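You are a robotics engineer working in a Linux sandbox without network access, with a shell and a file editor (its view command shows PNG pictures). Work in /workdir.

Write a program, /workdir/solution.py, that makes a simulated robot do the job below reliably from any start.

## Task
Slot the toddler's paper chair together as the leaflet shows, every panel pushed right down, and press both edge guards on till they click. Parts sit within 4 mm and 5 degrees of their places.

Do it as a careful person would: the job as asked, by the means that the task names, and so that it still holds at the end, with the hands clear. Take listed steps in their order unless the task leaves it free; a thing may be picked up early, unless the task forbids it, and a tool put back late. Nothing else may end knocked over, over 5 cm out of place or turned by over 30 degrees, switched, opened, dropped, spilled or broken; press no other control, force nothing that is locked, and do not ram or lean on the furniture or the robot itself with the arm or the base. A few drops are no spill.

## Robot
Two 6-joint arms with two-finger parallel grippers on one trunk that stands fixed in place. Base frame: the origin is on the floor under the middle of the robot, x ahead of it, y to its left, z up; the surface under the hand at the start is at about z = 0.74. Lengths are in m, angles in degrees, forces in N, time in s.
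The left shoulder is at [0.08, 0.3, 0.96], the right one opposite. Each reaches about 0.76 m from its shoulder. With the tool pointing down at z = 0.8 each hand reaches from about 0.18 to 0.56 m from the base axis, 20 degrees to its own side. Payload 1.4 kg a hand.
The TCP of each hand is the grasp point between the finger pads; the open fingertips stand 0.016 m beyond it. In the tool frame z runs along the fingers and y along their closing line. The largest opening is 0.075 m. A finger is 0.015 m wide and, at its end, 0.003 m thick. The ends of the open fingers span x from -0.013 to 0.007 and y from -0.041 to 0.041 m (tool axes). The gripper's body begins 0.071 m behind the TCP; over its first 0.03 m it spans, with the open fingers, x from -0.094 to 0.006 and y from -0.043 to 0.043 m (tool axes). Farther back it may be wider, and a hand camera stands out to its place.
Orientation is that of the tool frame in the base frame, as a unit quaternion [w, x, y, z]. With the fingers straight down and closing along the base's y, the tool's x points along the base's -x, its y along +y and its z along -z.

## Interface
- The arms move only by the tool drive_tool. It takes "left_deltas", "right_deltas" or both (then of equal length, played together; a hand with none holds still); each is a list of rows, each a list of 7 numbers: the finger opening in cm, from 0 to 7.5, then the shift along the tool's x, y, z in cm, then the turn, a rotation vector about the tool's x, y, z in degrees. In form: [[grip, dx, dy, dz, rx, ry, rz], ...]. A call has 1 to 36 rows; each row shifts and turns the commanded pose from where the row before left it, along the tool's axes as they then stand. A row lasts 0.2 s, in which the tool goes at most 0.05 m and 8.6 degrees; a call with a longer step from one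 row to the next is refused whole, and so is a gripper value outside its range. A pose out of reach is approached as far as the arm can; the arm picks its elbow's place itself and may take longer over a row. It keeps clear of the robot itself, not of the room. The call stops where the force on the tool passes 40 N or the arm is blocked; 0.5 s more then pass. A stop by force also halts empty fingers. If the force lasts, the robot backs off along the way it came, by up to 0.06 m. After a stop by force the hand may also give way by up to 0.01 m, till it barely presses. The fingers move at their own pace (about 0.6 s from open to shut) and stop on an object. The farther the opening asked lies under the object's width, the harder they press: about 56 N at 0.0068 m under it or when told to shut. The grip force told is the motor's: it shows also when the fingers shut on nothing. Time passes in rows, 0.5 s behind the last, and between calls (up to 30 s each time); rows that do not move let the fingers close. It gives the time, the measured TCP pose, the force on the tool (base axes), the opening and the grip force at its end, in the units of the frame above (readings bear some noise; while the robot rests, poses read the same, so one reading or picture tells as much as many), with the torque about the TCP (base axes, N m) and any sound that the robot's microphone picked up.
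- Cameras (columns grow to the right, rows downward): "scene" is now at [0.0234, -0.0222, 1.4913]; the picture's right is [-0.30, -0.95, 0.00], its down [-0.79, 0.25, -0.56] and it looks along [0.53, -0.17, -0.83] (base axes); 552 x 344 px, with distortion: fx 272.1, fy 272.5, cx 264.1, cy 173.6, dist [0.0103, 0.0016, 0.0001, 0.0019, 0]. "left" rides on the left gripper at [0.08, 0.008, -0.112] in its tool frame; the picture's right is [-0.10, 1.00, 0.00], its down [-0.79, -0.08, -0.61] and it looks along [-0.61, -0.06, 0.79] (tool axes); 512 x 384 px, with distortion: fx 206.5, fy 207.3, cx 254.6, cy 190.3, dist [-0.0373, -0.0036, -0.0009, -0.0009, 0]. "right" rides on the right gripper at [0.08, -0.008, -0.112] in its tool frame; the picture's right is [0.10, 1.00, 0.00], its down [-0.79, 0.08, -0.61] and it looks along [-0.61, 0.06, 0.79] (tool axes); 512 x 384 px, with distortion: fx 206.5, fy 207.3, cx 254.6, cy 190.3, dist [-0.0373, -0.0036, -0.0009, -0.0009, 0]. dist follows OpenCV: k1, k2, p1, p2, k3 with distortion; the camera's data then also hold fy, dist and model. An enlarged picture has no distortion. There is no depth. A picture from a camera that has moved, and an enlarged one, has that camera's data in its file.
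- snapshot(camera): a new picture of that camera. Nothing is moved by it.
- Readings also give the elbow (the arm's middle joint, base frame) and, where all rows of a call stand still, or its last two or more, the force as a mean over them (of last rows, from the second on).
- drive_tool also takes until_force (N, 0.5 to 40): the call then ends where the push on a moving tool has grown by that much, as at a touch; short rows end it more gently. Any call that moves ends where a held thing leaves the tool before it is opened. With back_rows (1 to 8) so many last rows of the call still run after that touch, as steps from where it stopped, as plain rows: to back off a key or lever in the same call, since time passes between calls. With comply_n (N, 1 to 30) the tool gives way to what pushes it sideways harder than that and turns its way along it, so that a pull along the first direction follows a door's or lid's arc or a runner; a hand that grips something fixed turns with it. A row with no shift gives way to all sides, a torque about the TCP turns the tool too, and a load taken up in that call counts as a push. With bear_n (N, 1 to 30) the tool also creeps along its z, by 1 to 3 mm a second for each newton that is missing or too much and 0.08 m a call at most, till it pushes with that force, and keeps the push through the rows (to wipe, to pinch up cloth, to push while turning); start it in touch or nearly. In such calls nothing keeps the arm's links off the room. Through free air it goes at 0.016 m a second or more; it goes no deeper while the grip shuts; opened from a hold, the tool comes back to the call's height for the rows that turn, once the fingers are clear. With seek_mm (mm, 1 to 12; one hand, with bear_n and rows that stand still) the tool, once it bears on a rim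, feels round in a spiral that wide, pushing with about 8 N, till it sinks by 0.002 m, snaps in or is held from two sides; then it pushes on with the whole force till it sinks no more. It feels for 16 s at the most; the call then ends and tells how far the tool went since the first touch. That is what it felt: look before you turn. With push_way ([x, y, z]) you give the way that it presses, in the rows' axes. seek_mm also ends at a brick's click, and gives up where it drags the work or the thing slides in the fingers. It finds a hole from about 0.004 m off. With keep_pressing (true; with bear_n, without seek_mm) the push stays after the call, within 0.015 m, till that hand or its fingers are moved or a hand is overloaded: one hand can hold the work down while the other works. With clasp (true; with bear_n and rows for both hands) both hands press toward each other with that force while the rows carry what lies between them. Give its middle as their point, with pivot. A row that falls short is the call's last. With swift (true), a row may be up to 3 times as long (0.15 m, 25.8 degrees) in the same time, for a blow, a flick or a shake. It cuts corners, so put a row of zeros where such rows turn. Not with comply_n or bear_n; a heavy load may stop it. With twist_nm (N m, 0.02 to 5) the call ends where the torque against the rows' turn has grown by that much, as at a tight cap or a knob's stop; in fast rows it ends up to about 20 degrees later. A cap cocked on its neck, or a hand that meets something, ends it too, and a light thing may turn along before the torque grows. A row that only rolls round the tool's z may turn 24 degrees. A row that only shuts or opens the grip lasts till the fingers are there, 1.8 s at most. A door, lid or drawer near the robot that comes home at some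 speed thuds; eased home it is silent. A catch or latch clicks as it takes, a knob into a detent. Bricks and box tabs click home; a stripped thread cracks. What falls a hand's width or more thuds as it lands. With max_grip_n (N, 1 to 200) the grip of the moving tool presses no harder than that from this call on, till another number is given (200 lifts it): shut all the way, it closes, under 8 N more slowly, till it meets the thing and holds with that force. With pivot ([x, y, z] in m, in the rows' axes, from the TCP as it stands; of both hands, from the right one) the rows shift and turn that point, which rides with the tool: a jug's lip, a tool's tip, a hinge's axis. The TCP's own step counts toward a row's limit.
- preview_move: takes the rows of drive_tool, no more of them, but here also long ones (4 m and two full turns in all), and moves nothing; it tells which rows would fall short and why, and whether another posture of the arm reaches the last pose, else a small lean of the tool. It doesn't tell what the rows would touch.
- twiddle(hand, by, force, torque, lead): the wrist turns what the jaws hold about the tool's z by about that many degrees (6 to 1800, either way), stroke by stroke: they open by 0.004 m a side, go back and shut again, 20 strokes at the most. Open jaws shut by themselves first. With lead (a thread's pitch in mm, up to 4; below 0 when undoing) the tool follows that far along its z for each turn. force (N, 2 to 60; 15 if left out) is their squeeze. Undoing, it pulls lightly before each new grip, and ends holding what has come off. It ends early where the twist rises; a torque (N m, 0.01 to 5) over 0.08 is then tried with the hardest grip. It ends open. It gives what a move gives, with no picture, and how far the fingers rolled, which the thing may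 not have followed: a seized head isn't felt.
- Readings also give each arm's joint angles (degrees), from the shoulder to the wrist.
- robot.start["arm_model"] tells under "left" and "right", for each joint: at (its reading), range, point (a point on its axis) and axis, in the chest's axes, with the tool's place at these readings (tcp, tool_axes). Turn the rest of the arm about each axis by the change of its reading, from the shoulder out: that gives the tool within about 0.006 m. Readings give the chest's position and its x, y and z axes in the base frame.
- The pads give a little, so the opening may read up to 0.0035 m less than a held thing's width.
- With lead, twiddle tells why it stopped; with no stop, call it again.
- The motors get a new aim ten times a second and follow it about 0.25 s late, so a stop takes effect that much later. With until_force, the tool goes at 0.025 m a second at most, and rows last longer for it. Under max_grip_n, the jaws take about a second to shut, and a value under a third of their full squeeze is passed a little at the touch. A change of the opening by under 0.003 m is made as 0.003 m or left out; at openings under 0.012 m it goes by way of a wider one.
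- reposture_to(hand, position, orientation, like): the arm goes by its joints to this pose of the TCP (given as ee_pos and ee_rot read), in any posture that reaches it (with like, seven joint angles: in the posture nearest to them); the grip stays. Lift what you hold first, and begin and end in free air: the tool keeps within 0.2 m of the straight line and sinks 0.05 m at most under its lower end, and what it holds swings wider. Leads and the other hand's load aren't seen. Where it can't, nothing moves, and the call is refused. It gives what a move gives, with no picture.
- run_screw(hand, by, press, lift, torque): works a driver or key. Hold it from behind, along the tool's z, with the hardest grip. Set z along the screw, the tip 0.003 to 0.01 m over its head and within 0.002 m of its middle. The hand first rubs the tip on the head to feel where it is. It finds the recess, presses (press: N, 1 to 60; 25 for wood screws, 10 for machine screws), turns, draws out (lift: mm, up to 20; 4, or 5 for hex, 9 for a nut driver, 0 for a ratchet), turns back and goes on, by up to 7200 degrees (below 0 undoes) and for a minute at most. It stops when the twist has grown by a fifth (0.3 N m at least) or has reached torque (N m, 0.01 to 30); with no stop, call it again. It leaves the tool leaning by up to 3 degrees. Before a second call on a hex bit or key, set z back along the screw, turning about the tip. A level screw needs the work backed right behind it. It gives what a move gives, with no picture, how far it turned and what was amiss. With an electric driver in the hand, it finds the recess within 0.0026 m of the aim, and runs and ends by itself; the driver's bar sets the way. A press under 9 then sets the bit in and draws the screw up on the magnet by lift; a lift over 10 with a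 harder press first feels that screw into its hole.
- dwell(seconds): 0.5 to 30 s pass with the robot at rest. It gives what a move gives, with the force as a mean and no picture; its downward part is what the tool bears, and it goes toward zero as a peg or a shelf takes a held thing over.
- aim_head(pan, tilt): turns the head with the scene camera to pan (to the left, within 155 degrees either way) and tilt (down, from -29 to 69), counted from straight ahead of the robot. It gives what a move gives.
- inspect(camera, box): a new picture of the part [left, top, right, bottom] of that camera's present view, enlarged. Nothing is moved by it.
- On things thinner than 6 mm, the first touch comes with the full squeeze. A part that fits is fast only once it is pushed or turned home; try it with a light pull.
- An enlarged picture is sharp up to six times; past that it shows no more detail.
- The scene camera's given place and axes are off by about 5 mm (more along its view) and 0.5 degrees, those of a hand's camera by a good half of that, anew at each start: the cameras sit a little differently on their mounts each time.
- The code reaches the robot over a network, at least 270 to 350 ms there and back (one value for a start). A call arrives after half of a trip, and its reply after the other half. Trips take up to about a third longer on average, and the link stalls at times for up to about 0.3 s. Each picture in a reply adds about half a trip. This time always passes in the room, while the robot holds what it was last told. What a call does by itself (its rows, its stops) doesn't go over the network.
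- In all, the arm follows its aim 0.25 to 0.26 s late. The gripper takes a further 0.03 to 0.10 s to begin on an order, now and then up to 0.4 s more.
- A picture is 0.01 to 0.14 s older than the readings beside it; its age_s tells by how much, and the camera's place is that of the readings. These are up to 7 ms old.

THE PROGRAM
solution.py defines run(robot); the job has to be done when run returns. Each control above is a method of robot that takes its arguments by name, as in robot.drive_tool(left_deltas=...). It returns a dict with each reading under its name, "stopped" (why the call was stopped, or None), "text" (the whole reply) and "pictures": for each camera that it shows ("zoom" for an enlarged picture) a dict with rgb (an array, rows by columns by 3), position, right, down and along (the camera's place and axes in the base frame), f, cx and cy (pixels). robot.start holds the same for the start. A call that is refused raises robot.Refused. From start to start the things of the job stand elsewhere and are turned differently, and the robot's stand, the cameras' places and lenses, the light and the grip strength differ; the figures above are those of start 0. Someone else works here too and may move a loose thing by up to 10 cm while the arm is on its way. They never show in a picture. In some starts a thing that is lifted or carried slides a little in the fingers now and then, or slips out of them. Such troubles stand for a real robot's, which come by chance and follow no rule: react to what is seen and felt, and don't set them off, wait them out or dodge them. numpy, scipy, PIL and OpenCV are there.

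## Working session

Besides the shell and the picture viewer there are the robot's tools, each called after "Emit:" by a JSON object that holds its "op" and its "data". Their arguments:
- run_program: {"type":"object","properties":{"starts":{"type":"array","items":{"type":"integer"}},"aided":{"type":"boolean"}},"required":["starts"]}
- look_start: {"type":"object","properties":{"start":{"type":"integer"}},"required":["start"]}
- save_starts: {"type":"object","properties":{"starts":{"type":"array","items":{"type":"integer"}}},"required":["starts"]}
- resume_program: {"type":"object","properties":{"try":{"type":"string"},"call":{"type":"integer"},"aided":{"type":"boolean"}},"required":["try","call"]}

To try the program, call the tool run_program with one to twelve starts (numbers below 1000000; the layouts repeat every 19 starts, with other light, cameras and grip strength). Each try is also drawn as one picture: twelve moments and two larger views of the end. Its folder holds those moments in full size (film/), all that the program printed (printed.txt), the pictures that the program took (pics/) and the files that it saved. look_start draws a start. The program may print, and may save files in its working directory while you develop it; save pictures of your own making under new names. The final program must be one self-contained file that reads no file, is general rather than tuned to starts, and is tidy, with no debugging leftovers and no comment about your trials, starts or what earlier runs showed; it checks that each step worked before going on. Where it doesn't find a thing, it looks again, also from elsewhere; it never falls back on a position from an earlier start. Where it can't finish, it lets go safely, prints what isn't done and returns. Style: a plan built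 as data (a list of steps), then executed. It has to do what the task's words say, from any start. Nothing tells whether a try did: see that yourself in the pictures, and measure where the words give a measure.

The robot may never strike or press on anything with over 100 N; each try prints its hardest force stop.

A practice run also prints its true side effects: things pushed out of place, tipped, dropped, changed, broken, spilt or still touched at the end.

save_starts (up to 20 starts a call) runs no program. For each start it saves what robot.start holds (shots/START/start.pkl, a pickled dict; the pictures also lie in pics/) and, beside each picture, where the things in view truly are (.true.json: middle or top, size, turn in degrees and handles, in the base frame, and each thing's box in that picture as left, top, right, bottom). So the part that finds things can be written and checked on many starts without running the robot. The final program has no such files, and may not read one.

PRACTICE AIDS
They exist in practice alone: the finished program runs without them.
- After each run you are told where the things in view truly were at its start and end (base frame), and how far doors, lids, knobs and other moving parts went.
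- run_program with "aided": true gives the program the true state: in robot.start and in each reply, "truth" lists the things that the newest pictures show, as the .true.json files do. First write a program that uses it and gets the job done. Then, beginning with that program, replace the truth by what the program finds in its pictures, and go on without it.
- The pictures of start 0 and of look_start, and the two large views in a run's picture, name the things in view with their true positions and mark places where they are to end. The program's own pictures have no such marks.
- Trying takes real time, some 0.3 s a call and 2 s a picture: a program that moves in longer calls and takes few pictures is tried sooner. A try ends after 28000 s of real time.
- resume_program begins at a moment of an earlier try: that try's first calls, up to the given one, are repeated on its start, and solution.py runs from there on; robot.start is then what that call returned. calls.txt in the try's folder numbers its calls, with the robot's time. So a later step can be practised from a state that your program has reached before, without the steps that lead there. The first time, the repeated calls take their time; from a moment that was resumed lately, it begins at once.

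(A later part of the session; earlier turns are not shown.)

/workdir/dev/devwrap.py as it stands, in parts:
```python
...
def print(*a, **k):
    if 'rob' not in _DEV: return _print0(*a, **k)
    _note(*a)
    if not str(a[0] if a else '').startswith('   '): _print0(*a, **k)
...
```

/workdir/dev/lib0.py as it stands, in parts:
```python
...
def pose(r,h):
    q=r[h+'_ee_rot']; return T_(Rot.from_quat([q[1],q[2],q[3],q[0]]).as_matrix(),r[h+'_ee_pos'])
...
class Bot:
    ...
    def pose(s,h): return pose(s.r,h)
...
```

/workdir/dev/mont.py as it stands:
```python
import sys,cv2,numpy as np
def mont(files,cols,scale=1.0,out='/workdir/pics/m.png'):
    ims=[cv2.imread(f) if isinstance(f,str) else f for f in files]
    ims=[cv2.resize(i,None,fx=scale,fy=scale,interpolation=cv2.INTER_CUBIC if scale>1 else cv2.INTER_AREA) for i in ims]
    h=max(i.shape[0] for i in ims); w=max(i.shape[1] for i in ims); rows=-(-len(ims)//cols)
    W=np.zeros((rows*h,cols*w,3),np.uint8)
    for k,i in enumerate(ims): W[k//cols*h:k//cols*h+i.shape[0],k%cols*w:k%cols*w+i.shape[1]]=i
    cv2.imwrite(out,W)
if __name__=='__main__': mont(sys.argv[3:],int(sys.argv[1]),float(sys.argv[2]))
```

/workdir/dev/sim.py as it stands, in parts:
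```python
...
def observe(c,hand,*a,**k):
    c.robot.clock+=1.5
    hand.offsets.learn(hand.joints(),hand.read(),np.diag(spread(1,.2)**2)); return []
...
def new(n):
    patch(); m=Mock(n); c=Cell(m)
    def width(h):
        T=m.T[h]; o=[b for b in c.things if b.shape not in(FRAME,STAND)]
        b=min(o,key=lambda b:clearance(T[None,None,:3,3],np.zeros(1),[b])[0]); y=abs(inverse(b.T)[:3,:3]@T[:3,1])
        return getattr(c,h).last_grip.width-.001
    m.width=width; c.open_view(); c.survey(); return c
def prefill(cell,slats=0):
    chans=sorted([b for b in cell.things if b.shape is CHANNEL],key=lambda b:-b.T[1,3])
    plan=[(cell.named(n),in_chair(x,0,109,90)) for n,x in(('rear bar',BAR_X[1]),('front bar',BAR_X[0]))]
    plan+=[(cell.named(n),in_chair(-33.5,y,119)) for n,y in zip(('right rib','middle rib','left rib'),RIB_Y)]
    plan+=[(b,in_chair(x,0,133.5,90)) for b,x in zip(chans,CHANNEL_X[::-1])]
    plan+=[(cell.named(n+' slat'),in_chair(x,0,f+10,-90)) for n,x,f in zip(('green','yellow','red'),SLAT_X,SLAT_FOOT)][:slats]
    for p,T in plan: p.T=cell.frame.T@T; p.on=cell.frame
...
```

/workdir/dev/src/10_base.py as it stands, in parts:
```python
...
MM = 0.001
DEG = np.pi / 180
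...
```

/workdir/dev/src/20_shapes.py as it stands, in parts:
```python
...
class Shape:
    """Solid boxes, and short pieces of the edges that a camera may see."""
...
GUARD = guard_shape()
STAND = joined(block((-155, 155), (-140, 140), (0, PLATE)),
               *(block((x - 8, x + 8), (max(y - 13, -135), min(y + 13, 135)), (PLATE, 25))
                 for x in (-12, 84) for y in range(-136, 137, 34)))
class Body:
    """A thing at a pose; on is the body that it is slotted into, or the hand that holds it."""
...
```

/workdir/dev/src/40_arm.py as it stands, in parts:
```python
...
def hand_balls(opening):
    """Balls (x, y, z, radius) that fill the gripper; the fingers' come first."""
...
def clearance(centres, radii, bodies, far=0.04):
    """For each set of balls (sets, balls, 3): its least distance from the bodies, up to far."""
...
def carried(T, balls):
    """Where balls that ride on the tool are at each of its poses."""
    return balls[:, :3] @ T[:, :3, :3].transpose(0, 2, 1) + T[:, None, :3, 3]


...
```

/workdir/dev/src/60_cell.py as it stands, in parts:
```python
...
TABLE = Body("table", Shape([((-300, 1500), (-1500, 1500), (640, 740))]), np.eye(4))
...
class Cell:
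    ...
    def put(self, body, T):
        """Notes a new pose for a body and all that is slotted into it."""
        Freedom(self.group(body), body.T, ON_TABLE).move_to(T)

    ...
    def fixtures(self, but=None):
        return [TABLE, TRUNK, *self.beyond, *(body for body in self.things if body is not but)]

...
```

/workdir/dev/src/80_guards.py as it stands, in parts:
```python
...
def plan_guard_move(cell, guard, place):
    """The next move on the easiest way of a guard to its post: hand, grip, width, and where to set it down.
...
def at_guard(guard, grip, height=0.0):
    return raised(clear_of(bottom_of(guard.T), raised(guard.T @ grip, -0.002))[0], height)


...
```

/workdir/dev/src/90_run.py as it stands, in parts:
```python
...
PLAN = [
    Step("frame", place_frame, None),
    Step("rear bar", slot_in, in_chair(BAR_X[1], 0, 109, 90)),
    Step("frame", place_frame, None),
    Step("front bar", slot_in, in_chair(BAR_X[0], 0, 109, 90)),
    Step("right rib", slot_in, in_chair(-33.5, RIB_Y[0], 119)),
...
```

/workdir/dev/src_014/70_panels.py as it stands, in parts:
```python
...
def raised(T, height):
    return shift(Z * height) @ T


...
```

```bash
cd /workdir/dev; cat src/20_shapes.py; cat src/65_grips.py
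```

```text
# ---------------------------------------------------------------- shapes (given in mm)

class Shape:
    """Solid boxes, and short pieces of the edges that a camera may see."""

    def __init__(self, boxes, edges=(), piece=9.0, skin=4.0):
        self.skin = skin * MM  # how deep within the boxes an edge may lie
        self.boxes = np.array(boxes, float).reshape(-1, 3, 2).transpose(0, 2, 1) * MM
        self.hull = np.array([self.boxes[:, 0].min(0), self.boxes[:, 1].max(0)])
        self.corners = np.array(list(itertools.product(*self.hull.T)))
        random, sizes = np.random.default_rng(0), self.boxes[:, 1] - self.boxes[:, 0]
        which = random.choice(len(sizes), 48, p=sizes.prod(1) / sizes.prod(1).sum())
        self.inside = self.boxes[which, 0] + sizes[which] * random.uniform(0.1, 0.9, (48, 3))
        lines = [np.linspace(a, b, int((b - a) / 0.018) + 2) for a, b in self.hull.T + [2 * MM, -2 * MM]]
        self.balls = np.array([(*p, 2 * MM) for p in itertools.product(*lines)
                               if any(v in (line[0], line[-1]) for v, line in zip(p, lines))])
        pieces = []
        for a, b, face1, face2 in edges:
            count = max(1, round(np.linalg.norm(b - a) / piece))
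            pieces += [(a + (b - a) * (k + 0.5) / count, 0.42 * (b - a) / count, face1, face2) for k in range(count)]
        pieces = np.array(pieces, float).reshape(-1, 4, 3)
        self.middle, self.half, self.faces = pieces[:, 0] * MM, pieces[:, 1] * MM, pieces[:, 2:]
        self.at_end = (abs(self.middle[:, 0]) > self.hull[1, 0] - 4 * MM) & (abs(unit(self.half)[:, 0]) < 0.8)


def slotted(x0, x1, z, slots=()):
    """The corners of a level rim; each slot is (middle, width, height of its end)."""
    rim = [(x0, z)]
    for x, width, end in slots:
        rim += [(x - width / 2, z), (x - width / 2, end), (x + width / 2, end), (x + width / 2, z)]
    return rim + [(x1, z)]


def board(top, bottom, middle=0.0, axes=(X, Y, Z), thick=6.0, chamfer=3.0, rims=None):
    """Boxes and edges of a board cut along two rims; rims limits its edges to a range of heights."""
    along, across, up = axes
    boxes, edges, outline = [], [], []
    cuts = sorted({x for x, _ in top + bottom})
    for a, b in zip(cuts, cuts[1:]):
        low, high = ([z for x, z in rim if x <= a][-1] for rim in (bottom, top))
        ends = [along * a + across * (middle - thick / 2) + up * low,
                along * b + across * (middle + thick / 2) + up * high]
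        boxes.append(np.sort(ends, axis=0).T)
    corners = np.array(top + bottom[::-1], float)
    for before, corner, after in zip(np.roll(corners, 1, 0), corners, np.roll(corners, -1, 0)):
        into, out = unit(corner - before), unit(after - corner)
        convex = into[0] * out[1] < into[1] * out[0]
        outline += [corner - chamfer * into, corner + chamfer * out] if convex and chamfer else [corner]
    points = np.array(outline) @ [along, up] + across * middle
    ways = unit(np.roll(outline, -1, 0) - outline)
    normals = np.c_[-ways[:, 1], ways[:, 0]] @ [along, up]
    side = across * thick / 2
    for k, (a, b) in enumerate(zip(points, np.roll(points, -1, 0))):
        if rims and max(a @ up, b @ up) > rims:
            continue
        edges.append((a - side, a + side, normals[k - 1], normals[k]))
        if np.linalg.norm(b - a) > 4.5:
            edges += [(a + s * side, b + s * side, normals[k], s * across) for s in (-1, 1)]
    return boxes, edges


def block(x, y, z):
    return board(slotted(*x, z[1]), slotted(*x, z[0]), sum(y) / 2, thick=y[1] - y[0], chamfer=0)


def joined(*pieces, **options):
    return Shape([b for boxes, _ in pieces for b in boxes], [e for _, edges in pieces for e in edges], **options)


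SEAT, SEAT_TOP = 154.0, 160.0
SIDE_Y = 120.0
BAR_X = (-108.5, 41.5)
RIB_Y = (-60.0, 0.0, 60.0)
CHANNEL_X = (-108.5, -58.5, -8.5, 41.5)
SLAT_X = (83.5, 105.5, 127.5)
SLAT_FOOT = (186.0, 240.0, 294.0)
POST_TOP = 344.0
PLATE = 9.0


def frame_shape():
    notch = SEAT - 25
    top = slotted(-148.5, 69.5, SEAT, [(-129.5, 8, notch), (BAR_X[0], 8, SEAT - 45), (-83.5, 16, notch),
                                       (-33.5, 16, notch), (16.5, 16, notch), (BAR_X[1], 8, SEAT - 45),
                                       (62.5, 8, notch)])
    for x0, x1, z, x, foot in zip((69.5, 92.5, 114.5), (92.5, 114.5, 148.5), (214, 268, POST_TOP), SLAT_X, SLAT_FOOT):
        top += slotted(x0, x1, z, [(x, 8, foot)])
    sides = [board(top, slotted(-148.5, 148.5, 0), y) for y in (-SIDE_Y, SIDE_Y)]
    back = board(slotted(-117, 117, BACK_TOP), slotted(-117, 117, 0), BACK_X, (Y, X, Z), chamfer=0)
    return joined(*sides, back)


def channel_shape():
    foot = slotted(-146, 146, -26.5, [(x, 8, -4.5) for x in range(-120, 121, 60)])
    legs = [board(slotted(-146, 146, 26.5), foot, y, rims=20) for y in (-21, 21)]
    top = block((-146, 146), (-24, 24), (20.5, 26.5))
    upper = [e for e in top[1] if min(e[0][2], e[1][2]) > 26]
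    ends = [(np.array([x, y, -23.5]), np.array([x, y, 26.5]), np.sign(x) * X, np.sign(abs(y) - 21) * np.sign(y) * Y)
            for x in (-146, 146) for y in (-24, -18, 18, 24)]
    return joined(*legs, (top[0], upper + ends))


def guard_shape():
    profile = board(slotted(-6.3, 6.3, 8.3), slotted(-6.3, 6.3, -8.3, [(0, 7.2, 4.3)]), 0, (Y, X, Z), 35.6, 0)
    return joined(profile, piece=4.0, skin=0.1)


BACK_X, BACK_TOP = 143.5, 260.0
FRAME = frame_shape()
BAR = joined(board(slotted(-146, 146, 45, [(x, 8, 10) for x in RIB_Y]),
                   slotted(-146, 146, -45, [(x, 8, 0) for x in (-SIDE_Y, SIDE_Y)])))
RIB = joined(board(slotted(-108, 108, 35, [(-96, 8, 10), (-50, 16, 10), (0, 16, 10), (50, 16, 10), (96, 8, 10)]),
                   slotted(-108, 108, -35, [(x, 8, 0) for x in (-75, 75)])))
SLAT = joined(board(slotted(-146, 146, 26), slotted(-146, 146, -26, [(x, 8, -10) for x in (-SIDE_Y, SIDE_Y)])))
CHANNEL = channel_shape()
GUARD = guard_shape()
STAND = joined(block((-155, 155), (-140, 140), (0, PLATE)),
               *(block((x - 8, x + 8), (max(y - 13, -135), min(y + 13, 135)), (PLATE, 25))
                 for x in (-12, 84) for y in range(-136, 137, 34)))


class Body:
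    """A thing at a pose; on is the body that it is slotted into, or the hand that holds it."""

    def __init__(self, name, shape, T, colour="brown", on=None):
        self.name, self.shape, self.T, self.colour, self.on = name, shape, T, colour, on

    def corners(self):
        return apply(self.T, self.shape.corners)


# ---------------------------------------------------------------- grips

HALF_TURN = pose(Z * np.pi)
RACKED_SPREAD = spread([3, 1, 0.5], [1.5, 0.3, 0.4])
LOOSE_SPREAD = spread([4, 3, 1.5], [3, 0.4, 1.5])
# T and the way back are in the part's axes; with a final grip the part can be brought to its place
Grip = collections.namedtuple("Grip", "T back width opening force cost final", defaults=[False])


class Kind:
    """How a kind of part is taken from above and slotted in (mm, N)."""

    def __init__(self, side, width, opening, depth, spots, catches=(), release=-1, force=200):
        self.side, self.spots, self.force = side, spots, force
        self.width, self.opening, self.depth, self.release = (v * MM for v in (width, opening, depth, release))
        self.catches = np.array(catches) * MM


KINDS = {BAR: Kind("left", 6, 26, 14, (-90, -76, -44, -30, -16, 16, 30, 44, 76, 90), (90, 45)),
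         RIB: Kind("left", 6, 26, 14, (-75, -25, 25, 75), (70, 35)),
         SLAT: Kind("left", 6, 26, 14, range(-120, 121, 15)),
         CHANNEL: Kind("right", 48, 63, -3, range(-120, 121, 15), (47, 22), 15, 30)}
PINCHES = {  # other ways to hold a part: closing line, width, opening, and the x, y and z of spots between the fingers
    BAR: [(X, 52, 56, [30], [0], (22, 38)), (X, 22, 26, [135], [0], (-38, -15)),
          (Y, 6, 20, (30, 90, 139), [0], (40, -40))],
    RIB: [(X, 34, 46, [25], [0], (18, 28)), (X, 34, 38, [75], [0], [28]), (X, 29, 33, [93.5], [0], [-28]),
          (Z, 70, 75, (25, 58), [0], [0]), (Y, 6, 20, (25, 62, 103), [0], (30, -30))],
    SLAT: [(Z, 52, 66, (0, 30, 60, 90, 137), [0], [0]), (X, 22, 26, [135], [0], [-18]),
           (Y, 6, 20, (20, 60, 100, 139), [0], (21, -21))],
    CHANNEL: [(Z, 53, 67, (30, 90, 137), (-14, 14), [0]), (Y, 48, 63, (30, 90, 137), [0], (-14, 14))]}
EDGE_FORCE = 30


def raised(T, height):
    return shift(Z * height) @ T


def backed(T, distance):
    return T @ shift(-Z * distance)


def lean_of(part):
    return np.arctan2(part.T[2, 1], part.T[2, 2])


def righted(part, height):
    """In a part's axes: its pose if it were stood up straight about its middle line at some height."""
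    return pose(-X * lean_of(part), Z * height) @ shift(-Z * height)


def tool_poses(T, grips, distance=0.0):
    """The tool's poses for these grips on a part at pose T, drawn back by a distance."""
    poses = np.array([grip.T for grip in grips])
    poses[:, :3, 3] += distance * np.array([grip.back for grip in grips])
    return T @ poses


def fitting(shape, grips):
    """Those grips at which the gripper's body and camera are clear of the part."""
    balls = hand_balls(0)
    balls = balls[balls[:, 2] < -0.07]
    balls[-1, 3] += 0.015
    gaps = clearance(carried(tool_poses(np.eye(4), grips), balls), balls[:, 3], [Body("part", shape, np.eye(4))])
    return list(itertools.compress(grips, gaps > 4 * MM))


@functools.cache
def top_grips(shape):
    """Grips on a part's faces from above."""
    kind = KINDS[shape]
    return fitting(shape, [Grip(top_grip([spot * MM, 0, shape.hull[1, 2] - kind.depth], tilt * DEG, spin * DEG), Z,
                                kind.width, kind.opening, kind.force, abs(spot) / 40 + abs(tilt) / 25)
                           for spot, tilt, spin in itertools.product(kind.spots, range(-35, 61, 5), (0, 180))])


@functools.cache
def spare_grips(shape):
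    """Grips from all round for a part that has fallen over: across its edges, on a tab, or on the very rim."""
    grips = []
    for line, width, opening, xs, *spots in PINCHES[shape]:
        square = pose(np.c_[np.cross(line, np.roll(line, 1)), line, np.roll(line, 1)])
        skews, force = (0, -20, 20) if width < 20 else [0], EDGE_FORCE if width > 6 else 200
        for *spot, flip, turn, askew, out in itertools.product(
                {*xs, *(-x for x in xs)}, *spots, (0, 180), range(0, 360, 15), skews, (7, 13)):
            T = shift(np.array(spot) * MM) @ square @ pose(Y * turn * DEG)
            T = T @ pose(X * askew * DEG) @ pose(Z * flip * DEG)
            cost = abs(spot[0]) / 40 + 5 * abs(T[0, 2]) + out / 3 + 20 / (opening - width) + abs(askew) / 5
            grips.append(Grip(backed(T, out * MM), -T[:3, 2], width * MM, opening * MM, force, cost))
    return fitting(shape, grips)


# ---------------------------------------------------------------- taking a part

def get_bearings(cell, hand, over):
    """Before a hand's first job: looks down on things from high above, to learn how far its readings are off."""
    if not hand.offsets.seen:
        cell.make_way(hand)
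        x, y = min(over.T[0, 3], 0.48), over.T[1, 3]
        options = np.array(list(itertools.product((0, 0.04, 0.08, 0.12), (0, 0.04), (0, 10, 20, 30))))
        poses = np.array([top_grip([x - back, y, 0.96 + up], tilt * DEG) for back, up, tilt in options])
        q, room = hand.offsets.reading(poses)
        ease = np.minimum(room, hand.room(q, cell.obstacles(hand), hand_balls(0.075)) / MM - 30)
        hand.travel(poses[(ease.clip(None, 5) - options @ [20, 20, 0.08]).argmax()])
        cell.observe(hand, over.corners())


def look(cell, hand, points, loose=(), detail=None):
    """Looks with a hand's own camera and the head's, and makes sure that the parts in question are there."""
    views = cell.observe(hand, points, loose, detail)
    for part in [part for part, _ in loose] + ([hand.load] if hand.load else []):
        share, count = agreement(views, [part], cell.things)
        ends, end_count = agreement(views, [part], cell.things, ends_only=True)
        slid = part.shape is CHANNEL and not part.on and end_count >= 8 and ends < 0.5
        if share < (0.4 if part is hand.load else 0.5) or count < 8 or slid:
            part.on = part.on if part.on in cell.hands else None
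            raise Unclear(f"the {part.name} is not where it was")


def close_in(hand, goal, look_anew, within=3 * MM):
    """Looks and corrects till the tool truly stands at the pose that goal() gives."""
    lever = max(0.04, hand.load.shape.hull[1, 0]) if hand.load else 0.14
    for _ in range(4):
        look_anew()
        off = np.linalg.norm(twist(hand.where(), goal()) * [1, 1, 1, lever, lever, lever])
        if off > within:
            hand.straight(goal())
        hand.settle(goal(), within / 3)
        if off < 2 * within:
            return
    raise Trouble(f"the {hand.side} hand does not come to rest in its place")


def reach_for(hand, part, T):
    """Takes the open fingers round a part, or back again if they do not get there freely."""
    start = hand.where()
    way = (T - start)[:3, 3]
    if hand.straight(T, until_force=12) or (T - hand.where())[:3, 3] @ unit(way) > 0.009:
        hand.straight(start)
        raise Trouble(f"the {hand.side} hand met something on its way to the {part.name}")
    hand.settle(T, 1.5 * MM)


def close_on(hand, part, grip):
    """Shuts the fingers on a part, and returns its pose in the tool. They centre it, and square it if it is thin."""
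    hold, hand.last_grip = inverse(hand.where()) @ part.T, grip
    if abs(hand.grip(0, max_grip_n=grip.force) - grip.width + MM) > 3.6 * MM:
        hand.grip(grip.opening)
        raise Trouble(f"the {hand.side} hand did not close on the {part.name}")
    if grip.width < 0.02:
        across = hold[:3, abs(hold[1, :3]).argmax()]
        hold = pose(np.cross(across, Y * np.sign(across[1]))) @ hold
    return shift(-Y * apply(hold, grip.T[:3, 3])[1]) @ hold


def approach(cell, hand, part, grip):
    """Brings a hand by sight to its grip on a part."""
    if part.on:
        play = RACKED_SPREAD if part.on is cell.stand else spread(2, 0.8)
    else:
        play = ON_TABLE if part is cell.frame else LOOSE_SPREAD if part.T[2, 2] > 0.9 else FALLEN_SPREAD
    within = np.clip((grip.opening - grip.width) / 3, 2 * MM, 5 * MM)

    def before(distance):
        return tool_poses(part.T, [grip], distance)[0]

    def look_anew():
        look(cell, hand, part.corners(), [(part, play)])

    hand.travel(before(0.056 + 0.025 * hand.offsets.doubt(before(0))), grip.opening)
    close_in(hand, lambda: before(0.046), look_anew, within)
    reach_for(hand, part, before(0))
    if not part.on:
        look_anew()
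        hand.settle(before(0), within)


def grasp(cell, hand, part, grip):
    approach(cell, hand, part, grip)
    return close_on(hand, part, grip)


def way_out(cell, hand):
    """How far a hand has to draw its load from under whatever overhangs it, before it can lift it."""
    rim, obstacles = apply(hand.load.T, rim_of(hand.load.shape)), cell.fixtures(hand.load)

    def merit(aside):
        shifts = np.vstack([np.linspace(aside / 2, aside, 5) + Z * 0.008,
                            aside + np.outer(np.arange(0.01, 0.1, 0.005), Z)])
        gap = clearance(rim + shifts[:, None], np.zeros(len(rim)), obstacles).min() / MM
        ease = hand.ease((np.array([shift(way) @ hand.where() for way in shifts[4::3]]), hand.width, obstacles)).min()
        return min(gap, 9) + min(ease, 0) - np.linalg.norm(aside) / 0.015 + 6 * (not aside.any())

    return max((apply(pose(Z * turn * DEG), X * far) for far in (0, 0.015, 0.03, 0.045) for turn in range(0, 360, 30)),
               key=merit)


def pick_up(cell, hand, part, grip):
    loose = not part.on
    hand.take(part, grasp(cell, hand, part, grip))
    aside = way_out(cell, hand) if loose else np.zeros(3)
    if aside.any():
        print("   aside", (aside / MM).round())  # dev
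        hand.straight(shift(aside + Z * 0.008) @ hand.where())
    hand.straight(raised(hand.where(), 0.1), 0.15)
    cell.observe(hand, part.corners())


def let_go(hand, on, by=0.012):
    part = hand.load
    hand.load, part.on = None, on
    hand.grip(min(0.075, hand.tells("opening") + by))


# ---------------------------------------------------------------- passing a part from hand to hand

def fingertip_gaps(cell, part, grips):
    """For grips of one opening: how near (mm) the open fingertips come to anything on their way."""
    balls = hand_balls(grips[0].opening)
    tips = balls[balls[:, 2] > -0.03]
    return np.min([clearance(carried(tool_poses(part.T, grips, distance), tips), tips[:, 3], cell.fixtures(), 0.004)
                   for distance in (0, 0.005, 0.012, 0.025)], axis=0) / MM


def takeable(cell, hand, part, grips, slack):
    """The grips with which a hand can pick a part up, with slack (mm) to brush past things. Tight ones cost more."""
    obstacles, result = cell.fixtures(part), []
    for opening, group in itertools.groupby(grips, lambda grip: grip.opening):
        some = list(group)
        poses = tool_poses(part.T, some)
        ease = hand.ease((poses, opening, obstacles), (tool_poses(part.T, some, 0.065), opening, obstacles),
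                         (raised(poses, 0.1), opening, []), slack=slack)
        result += [grip._replace(cost=grip.cost + 2 * max(0, 9 - e) + 2 * (4 - gap))
                   for grip, e, gap in zip(some, ease, fingertip_gaps(cell, part, some))
                   if e > 3 - slack / 2 and gap > -0.7 - slack / 3]
    return result


def grip_pairs(firsts, seconds):
    """Pairs of grips that two hands can have on one part, the cheapest first, each with the gap between the hands."""
    if not firsts or not seconds:
        return []
    firsts = sorted(firsts, key=lambda grip: grip.cost)
    balls, pairs = hand_balls(seconds[0].opening), []
    takers = np.hstack([carried(tool_poses(np.eye(4), seconds, distance), balls) for distance in (0, 0.06)])
    for k in np.unique(np.geomspace(1, len(firsts), 20000 // len(seconds)).astype(int)) - 1:
        giver = [Body("hand", shape, tool_poses(np.eye(4), [firsts[k]], distance)[0])
                 for shape in (hand_shape(firsts[k].opening), CAMERA_BOOM) for distance in (0, 0.045)]
        gaps = clearance(takers, np.tile(balls[:, 3], 2), giver)
        pairs += [(firsts[k], second, gap) for second, gap in zip(seconds, gaps) if gap > 0.012]
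    return sorted(pairs, key=lambda pair: pair[0].cost + pair[1].cost + max(0, 33 - pair[2] / MM) / 2)


def plan_meeting(cell, giver, part, pairs):
    """A pair of grips for the giver and the other hand, and a pose in the air at which both can hold a part so."""
    taker, obstacles = cell.other(giver), cell.fixtures(part)
    level = np.array([pose(Z * yaw * DEG, at) for *at, yaw in itertools.product(
        np.arange(0.3, 0.55, 0.04), np.arange(-0.12, 0.2, 0.06), (0.97, 1.0, 1.06, 1.12), range(0, 360, 15))])
    for inland, roll in itertools.product((0.075, -1), (0, 45, -45, 90, -90)):
        places, rooms = level[level[:, 0, 3] > cell.edge + inland] @ pose(X * roll * DEG), {}
        places = places[clearance(carried(places, part.shape.corners), np.zeros(8), obstacles) > 0.03]
        far = np.linalg.norm(places[:, :3, 3] - apply(cell.frame.T, [-0.06, 0, 0.28]), axis=1)
        for first, second, gap in pairs[:200] + pairs[200::len(pairs) // 200 + 1]:
            for hand, grip in ((giver, first), (taker, second)):
                if (hand, id(grip)) not in rooms:
                    rooms[hand, id(grip)] = np.minimum(*(hand.arm.comfort(tool_poses(places, [grip], distance))
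                                                         for distance in (0, 0.06)))
            room = np.minimum(rooms[giver, id(first)], rooms[taker, id(second)]).clip(None, 15)
            for place in places[np.argsort(15 * far - room - 99 * (room > 9))[:min(12, (room > 9).sum())]]:
                giving, taking = (place @ first.T)[None], [tool_poses(place, [second], d) for d in (0, 0.06)]
                q, balls = taker.offsets.reading(taking[0])[0], hand_balls(second.opening)
                if (clearance(carried(place[None], part.shape.balls), part.shape.balls[:, 3], obstacles)[0] > 0.025
                        and giver.ease((giving, first.opening, obstacles))[0] > 8
                        and taker.ease(*((poses, second.opening, obstacles) for poses in taking))[0] > 8
                        and taker.room(q, giver.bodies_at(*giving), balls)[0] > min(0.025, gap - 0.008)):
                    print("   meeting", giver.side, roll, round(heading(place) / DEG), place[:3, 3].round(2), "first", (first.T[:3, 3] / MM).round(), first.T[:3, 2].round(2), round(first.width / MM), round(first.cost, 1), "second", (second.T[:3, 3] / MM).round(), second.T[:3, 2].round(2), second.final, round(gap / MM))  # dev
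                    return first, second, place
    return None


def plan_hand_over(cell, part, finals, slack=0):
    """Giver, both grips and meeting place for passing a part on, to one of the other hand's final grips if that can be.

    Failing that, it goes to a grip from which it can be passed back.
    """
    if part.on in cell.hands:
        firsts = {part.on: [part.on.last_grip._replace(T=inverse(part.on.hold))]}
    else:
        grips = top_grips(part.shape) + ([] if part.on else spare_grips(part.shape))
        firsts = {hand: takeable(cell, hand, part, grips, slack) for hand in cell.hands}
    givers = sorted(filter(firsts.get, firsts), key=lambda hand: min(grip.cost for grip in firsts[hand]))
    for direct, giver in itertools.product((True, False), givers):
        seconds = finals[cell.other(giver)]
        if not direct:
            onward = grip_pairs(top_grips(part.shape), (finals[giver] or seconds)[:10])
            seconds = list({id(first): first for first, _, gap in onward if gap > 0.025}.values())
        meeting = plan_meeting(cell, giver, part, grip_pairs(firsts[giver], seconds))
        if meeting:
            return giver, *meeting
    if not slack and not part.on:
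        return plan_hand_over(cell, part, finals, 4)
    raise Trouble(f"no way is found to get hold of the {part.name}")


def pass_along(cell, part, finals):
    """Picks a part up and passes it between the hands till one of them has it by one of its final grips."""
    for hand in cell.hands:
        get_bearings(cell, hand, part.on if part.on is cell.stand and hand is cell.left else cell.frame)
    for _ in range(4):
        giver, first, second, meeting = plan_hand_over(cell, part, finals)
        if not giver.load:
            cell.make_way(giver)
            pick_up(cell, giver, part, first)
            continue
        taker = cell.other(giver)
        cell.make_way(giver)
        giver.travel(meeting @ inverse(giver.hold))
        cell.observe(giver, part.corners())
        hold = grasp(cell, taker, part, second)
        let_go(giver, None, first.opening - first.width + MM)
        taker.take(part, hold)
        giver.straight(shift(part.T[:3, :3] @ first.back * 0.045) @ giver.where())
        if second.final:
            return
    raise Trouble(f"the {part.name} does not get into the right grip")
```

```bash
cd /workdir/dev; cat src/40_arm.py; cat drop.py | head -50
```

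```text
# ---------------------------------------------------------------- arms

UPPER_ARM, FOREARM, WRIST, WRIST_MOTOR = 0.264, 0.2523, 0.074, 0.075
SHOULDER_OUT, ELBOW_BEND = 0.02, 13.76 * DEG
WRIST_TO_TCP = np.array([0.044, 0.0, 0.166])
JOINTS = [0, 1, 3, 4, 5, 6]
FINGER = [(15, 5, -9, 3), (5, 6, -16, 5), (-5, 6, -26, 8), (-15, 6, -35, 12), (-25, 6, -45, 15),
          (-35, 6, -55, 19), (-45, 7, -68, 23), (-55, 8, -90, 26), (-66, 8, -96, 26)]  # z, x, x, thickness
FINGER_OUTLINE = np.array([(x, 0, z) for z, front, back, _ in FINGER[:4] for x in (front, back)]) * MM
FINGER_LINES = [((-12, 37.5, 8.2), (-38, 37.5, -32.9)), ((6.4, 37.5, 8), (9.8, 37.5, -30)),  # wide open, as seen
                ((6, 41.25, 12), (6, 43.9, -3)), ((6, 44.6, -9), (6, 55.4, -35))]
OPEN_FINGERS = Shape([((-94, 6), (-43, 43), (-97, -71))],
                     [(*np.multiply(line, [1, s, 1]), X, X) for line in FINGER_LINES for s in (-1, 1)], piece=4.0)


def hand_balls(opening):
    """Balls (x, y, z, radius) that fill the gripper; the fingers' come first."""
    balls = []
    for z, front, back, thick in FINGER:
        r = thick / 2
        for x in np.linspace(back + r, front - r, int((front - back) / max(thick, 9)) + 2):
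            balls += [(x, s * (opening / MM / 2 + r), min(z, 15 - r), r) for s in (-1, 1)]
    balls += [(x, y, -83, 13) for x in (-83, -64, -44, -24, -5) for y in (-32, -11, 11, 32)]
    balls += [(-44, 0, z, 33) for z in (-115, -140, -166)] + [(-85, 0, -103, 16)]
    balls += [(x, 0, -119, 11) for x in (5, 25, 45, 65)] + [(86, 0, -115, 20)]
    return np.array(balls) * MM


@functools.lru_cache(64)
def hand_shape(opening):
    """The gripper as boxes, a little too large, to tell what it hides."""
    boxes = [((-100, 9), (-47, 47), (-97, -68)), ((-80, -10), (-34, 34), (-200, -97))]
    for (z0, *_), (z1, front, back, thick) in zip(FINGER, FINGER[1:]):
        half = opening / MM / 2
        boxes += [((back - 1, front + 1), sorted((s * (half - 1), s * (half + thick + 1))), (z1, z0 + 2))
                  for s in (-1, 1)]
    return Shape(boxes)


CAMERA_BOOM = Shape([((-10, 72), (-14, 14), (-127, -111)), ((70, 103), (-22, 22), (-132, -98))])
LINKS = [Shape([((-half, length / MM + 0.8 * half), (-half, half), (-half, half))])
         for length, half in ((UPPER_ARM, 62), (FOREARM, 48), (WRIST, 54), (WRIST_MOTOR, 38))]


class Arm:
    """Kinematics of one arm, for many poses at once."""

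    def __init__(self, start, side):
        model = start["arm_model"][side]
        self.side, self.sign = side, 1 if side == "left" else -1
        points = np.array(model["point"]) @ np.array(start["chest axes"]) + start["chest position"]
        self.base = np.r_[points[0, :2], points[1, 2]]
        self.limits = np.array(model["range"])[JOINTS] * DEG
        self.span = self.limits.T + np.array([[5, 55, 22, 5, 15, 5], [-6] * 6]) * DEG  # for corners of a path

    def forward(self, q):
        """Tool poses, and the places of shoulder, elbow, wrist, hand joint and that joint's motor."""
        q = np.atleast_2d(q)
        swing, tip = -self.sign * q[:, :1], q[:, 1:4].sum(1, keepdims=True)
        out = np.cos(swing) * X + np.sin(swing) * Y
        across = np.cross(Z, out)

        def way(angle):
            return np.sin(angle) * out + np.cos(angle) * Z

        shoulder = self.base + SHOULDER_OUT * out
        elbow = shoulder + UPPER_ARM * way(q[:, 1:2])
        wrist = elbow + FOREARM * way(q[:, 1:2] + q[:, 2:3] - ELBOW_BEND)
        hand = wrist + WRIST * way(tip)
        lean, roll = self.sign * (q[:, 4:5] - np.pi / 2), -self.sign * q[:, 5:]
        z = np.cos(lean) * way(tip) + np.sin(lean) * across
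        plain = np.cross(across, way(tip))
        x = np.cos(roll) * plain + np.sin(roll) * np.cross(z, plain)
        T = np.tile(np.eye(4), (len(q), 1, 1))
        T[:, :3, :3] = np.stack([x, np.cross(z, x), z], axis=2)
        T[:, :3, 3] = hand + T[:, :3, :3] @ WRIST_TO_TCP
        return T, np.stack([shoulder, elbow, wrist, hand, hand - WRIST_MOTOR * plain], axis=1)

    def solve(self, T):
        """Joint angles for tool poses, and the room left to the nearest limit (degrees, or mm of reach)."""
        T = np.reshape(T, (-1, 4, 4))
        x, z = T[:, :3, 0], T[:, :3, 2]
        hand = T[:, :3, 3] - T[:, :3, :3] @ WRIST_TO_TCP - self.base
        out = unit(hand * [1, 1, 0])
        across = np.cross(Z, out)
        tip = np.arctan2((z * out).sum(1), z[:, 2]) % (2 * np.pi)
        link = np.sin(tip)[:, None] * out + np.cos(tip)[:, None] * Z
        plain = np.cross(across, link)
        wrist = hand - WRIST * link - SHOULDER_OUT * out
        reach = np.linalg.norm(wrist, axis=1)
        bend = np.arccos(np.clip((reach ** 2 - UPPER_ARM ** 2 - FOREARM ** 2) / (2 * UPPER_ARM * FOREARM), -1, 1))
        lift = (np.arctan2((wrist * out).sum(1), wrist[:, 2])
                - np.arctan2(FOREARM * np.sin(bend), UPPER_ARM + FOREARM * np.cos(bend)))
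        q = np.c_[-self.sign * np.arctan2(out[:, 1], out[:, 0]), lift, bend + ELBOW_BEND,
                  tip - lift - bend - ELBOW_BEND,
                  np.pi / 2 + self.sign * np.arcsin(np.clip((z * across).sum(1), -1, 1)),
                  -self.sign * np.arctan2((x * np.cross(z, plain)).sum(1), (x * plain).sum(1))]
        room = np.minimum(q - self.limits[:, 0], self.limits[:, 1] - q) / DEG - [0, 0, 0, 0, 8, 0]
        return q, np.minimum(room.min(1), (UPPER_ARM + FOREARM - reach) / MM / 2)

    def comfort(self, T):
        """The room left to the limits, and to postures that reach far across the trunk or lean far back."""
        q, room = self.solve(T)
        return np.min([room, 80 - q[:, 0] / DEG, 45 + q[:, 1] / DEG], axis=0)

    def slopes(self, q):
        """How the tool shifts and turns, in its own axes, with each joint."""
        poses = self.forward(q + np.vstack([np.zeros(6), 1e-4 * np.eye(6)]))[0]
        return np.array([twist(poses[0], T) for T in poses[1:]]).T / 1e-4

    def link_balls(self, joints):
        """Balls along the links, from the places of the joints."""
        rows = [(0, 0.0, 60), (0, 0.35, 50), (0, 0.7, 55), (1, 0.0, 65), (1, 0.25, 50), (1, 0.5, 40), (1, 0.75, 38),
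                (2, 0.0, 44), (2, 0.6, 48), (3, 0.55, 38), (3, 1.0, 40)]
        return (np.stack([joints[:, k] * (1 - s) + joints[:, k + 1] * s for k, s, _ in rows], axis=1),
                np.array([r for *_, r in rows]) * MM)

    def link_bodies(self, q):
        """The links as boxes, to tell what they hide."""
        joints = self.forward(q)[1][0]
        across = unit(np.cross(Z, joints[0] - self.base))
        return [Body("link", link, pose(np.c_[unit(b - a), across, np.cross(unit(b - a), across)], a))
                for a, b, link in zip(joints, joints[1:], LINKS)]


def clearance(centres, radii, bodies, far=0.04):
    """For each set of balls (sets, balls, 3): its least distance from the bodies, up to far."""
    least = np.full(len(centres), far)
    low, high = centres.min((0, 1)) - radii.max() - far, centres.max((0, 1)) + radii.max() + far
    for body in bodies:
        corners = body.corners()
        if (corners.min(0) > high).any() or (corners.max(0) < low).any():
            continue
        local = apply(inverse(body.T), centres)
        hull = body.shape.hull
        sets, balls = np.nonzero((np.maximum(hull[0] - local, local - hull[1]).max(2) < radii + far))
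        if len(sets):
            near = local[sets, balls][:, None]
            outside = np.maximum(body.shape.boxes[:, 0] - near, near - body.shape.boxes[:, 1])
            apart = np.linalg.norm(outside.clip(0), axis=2) + outside.max(2).clip(None, 0)
            np.minimum.at(least, sets, apart.min(1) - radii[balls])
    return least


def overlap(body, others):
    """The share of a body that lies within the outer bounds of others."""
    points = apply(body.T, body.shape.inside)
    return sum(np.mean(((local > other.shape.hull[0]) & (local < other.shape.hull[1])).all(1))
               for other in others for local in [apply(inverse(other.T), points)])


def carried(T, balls):
    """Where balls that ride on the tool are at each of its poses."""
    return balls[:, :3] @ T[:, :3, :3].transpose(0, 2, 1) + T[:, None, :3, 3]


DOWNWARD = np.array([[-1.0, 0, 0], [0, 1, 0], [0, 0, -1]])


def top_grip(at, tilt, spin=0.0):
    """A tool pose in a part's axes: fingers down and closing along y, tipped toward x, spun about the vertical."""
    return pose(Z * spin, at) @ pose(-Y * tilt) @ pose(DOWNWARD)


"""rigid drops onto static boxes (dev only)"""
import numpy as np
from scipy.spatial.transform import Rotation as R
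def field(bodies,lo,hi,v=.004):
    lo=np.array(lo); n=((np.array(hi)-lo)/v).astype(int); best=np.full(n,.009,'f4'); idx=np.full(n,-1,'i2'); B=[]
    for b in bodies:
        boxes=b.shape.boxes
        for a,c in boxes:
            cs=np.array([[x,y,z] for x in(a[0],c[0]) for y in(a[1],c[1]) for z in(a[2],c[2])])@b.T[:3,:3].T+b.T[:3,3]
            i0=np.clip(((cs.min(0)-.009-lo)/v).astype(int),0,n); i1=np.clip(((cs.max(0)+.009-lo)/v).astype(int)+1,0,n)
            if (i1<=i0).any(): continue
            g=np.stack(np.meshgrid(*[lo[k]+(np.arange(i0[k],i1[k])+.5)*v for k in range(3)],indexing='ij'),-1)
            p=(g-b.T[:3,3])@b.T[:3,:3]; o=np.maximum(a-p,p-c); d=np.linalg.norm(o.clip(0),axis=-1)+o.max(-1).clip(None,0)
            s=tuple(slice(i0[k],i1[k]) for k in range(3)); m=d<best[s]; best[s][m]=d[m]; idx[s][m]=len(B)
            B.append((b.T[:3,:3],b.T[:3,:3]@((a+c)/2)+b.T[:3,3],(c-a)/2))
    return lo,v,idx,[np.array(x) for x in zip(*B)]
def points(shape,r=.003):
    h=shape.hull[1]-r; ax=[np.linspace(-a,a,max(1,int(2*a/.0055)+2)) if a>1e-4 else np.zeros(1) for a in h]
    P=np.array(np.meshgrid(*ax,indexing='ij')).reshape(3,-1).T
    on=(abs(abs(P)-h)<1e-6).sum(1); keep=on>=2
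    if h[1]<1e-4: keep|=np.isin(P[:,2],ax[2][len(ax[2])//3::len(ax[2])//3])
    return P[keep]
def drop(F,shape,T,v0,w0,mu=.6,t=1.3,dt=2.5e-4,r=.003):
    lo,vx,idx,(BR,BC,BH)=F; P=points(shape).astype('f4'); N=len(T); x=T[:,:3,3].copy(); Q=T[:,:3,:3].copy(); v=v0.copy(); w=w0.copy()
    s=2*shape.hull[1]; I=(s@s-s*s)/12; n=np.array(idx.shape); flat=idx.ravel(); k=6e5
    for step in range(int(t/dt)):
        if step%4==0:
            W=P@Q.transpose(0,2,1).astype('f4')+(x-lo)[:,None].astype('f4'); c=np.clip((W*(1/vx)).astype('i4'),0,n-1); bi=flat[(c[...,0]*n[1]+c[...,1])*n[2]+c[...,2]]
            b,p=np.nonzero(bi>=0); j=bi[b,p]; Pp=P[p]; BRj=BR[j]; BCj=BC[j]; BHj=BH[j]
        arm=np.einsum('nij,nj->ni',Q[b],Pp); loc=np.einsum('nji,nj->ni',BRj,arm+x[b]-BCj); o=abs(loc)-BHj; op=o.clip(0); d=np.sqrt((op*op).sum(1)); ins=d==0
        pen=r-d-o.max(1,initial=-9).clip(None,0); m=pen>0; f=np.zeros((N,3)); tq=np.zeros((N,3))
        if m.any():
            nl=np.where(ins[m,None],o[m]==o[m].max(1,keepdims=True),op[m]/(d[m,None]+1e-12))*np.sign(loc[m]); nn=np.einsum('nij,nj->ni',BRj[m],nl)
            bb=b[m]; a=arm[m]-nn*r; u=v[bb]+np.cross(w[bb],a); un=(u*nn).sum(1); ut=u-un[:,None]*nn; cnt=np.bincount(bb,minlength=N)[bb]
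            fn=(k*pen[m]-700*un).clip(0)/cnt; sp=np.linalg.norm(ut,axis=1)+1e-9
            ff=nn*fn[:,None]-ut*(np.minimum(mu*fn,900*sp/cnt)/sp)[:,None]; tt=np.cross(a,ff)
            for q in range(3): f[:,q]=np.bincount(bb,ff[:,q],N); tq[:,q]=np.bincount(bb,tt[:,q],N)
        v+=(f-[0,0,9.81])*dt; wl=np.einsum('nji,nj->ni',Q,w); wl+=(np.einsum('nji,nj->ni',Q,tq)-np.cross(wl,I*wl))/I*dt; w=np.einsum('nij,nj->ni',Q,wl)
        x+=v*dt; Q=R.from_rotvec(w*dt).as_matrix()@Q
    out=np.tile(np.eye(4),(N,1,1)); out[:,:3,:3]=R.from_matrix(Q).as_matrix(); out[:,:3,3]=x
    return out,np.linalg.norm(v,axis=1)
```

View /workdir/runs/022_start142/film.png

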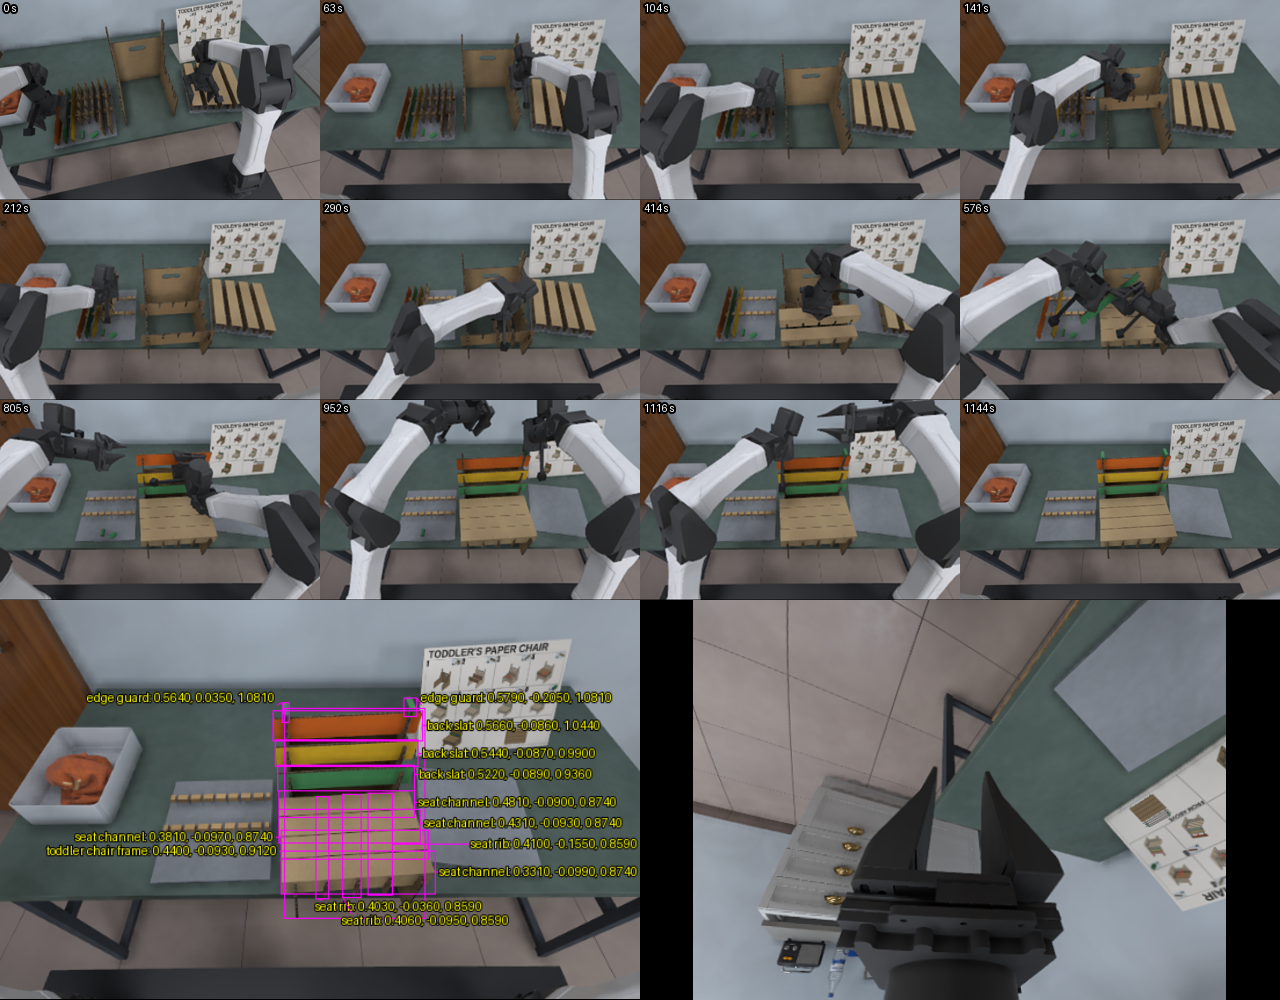

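```bash
cd /workdir/dev; cat > t88.py <<'E'
from sim import *
import dv
dv.print=lambda *a,**k:None
def setup(n,fx=None):
    c=new(n)
    if fx is not None: c.put(c.frame,pose(Z*fx[2]*DEG,[fx[0],fx[1],.74]))
    prefill(c,3); gs=[b for b in c.things if b.shape is GUARD]
    gs[0].T=c.frame.T@PLAN[14].place; gs[0].on=c.frame
    for h in c.hands: observe(c,h)
    return c,gs[1]
def gaps(c,g,T,opening):
    balls=hand_balls(opening); tips=balls[balls[:,2]>-.05]
    obs=[b for b in c.fixtures(g) if b is not TABLE and b is not c.stand]+[Body('combs',Shape((STAND.boxes[1:]/MM).transpose(0,2,1)),c.stand.T)]
    return clearance(carried(np.array([raised(T,h) for h in (0,.005,.012,.025)]),tips),tips[:,3],obs).min()/MM
if __name__=='__main__':
    c,g=setup(12,(.415,.012,-2))
    for roll in (90,-90):
        g.T=pose(Z*-87*DEG,[.352,.321,.7555])@pose(X*roll*DEG)
        t=time.process_time(); hand,grip,width,rest=plan_guard_move(c,g,PLAN[15].place)[:4]
        T=at_guard(g,grip); print(hand.side,width,'z',T[:3,2].round(2),'x',T[:3,0].round(2),'gap',gaps(c,g,T,width+.024).round(1),rest[:3,3],rest[2,:3].round(),time.process_time()-t)
E
python3 t88.py
```

```text
left 0.036 z [ 0.5   0.03 -0.87] x [-0.86 -0.05 -0.5 ] gap -0.0 [-0.115  0.03   0.168] [0. 0. 1.] 12.189371851999999
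left 0.036 z [-0.17 -0.01 -0.98] x [-0.98 -0.05  0.17] gap -3.1 [-0.115  0.03   0.168] [0. 0. 1.] 12.154781937000001
```

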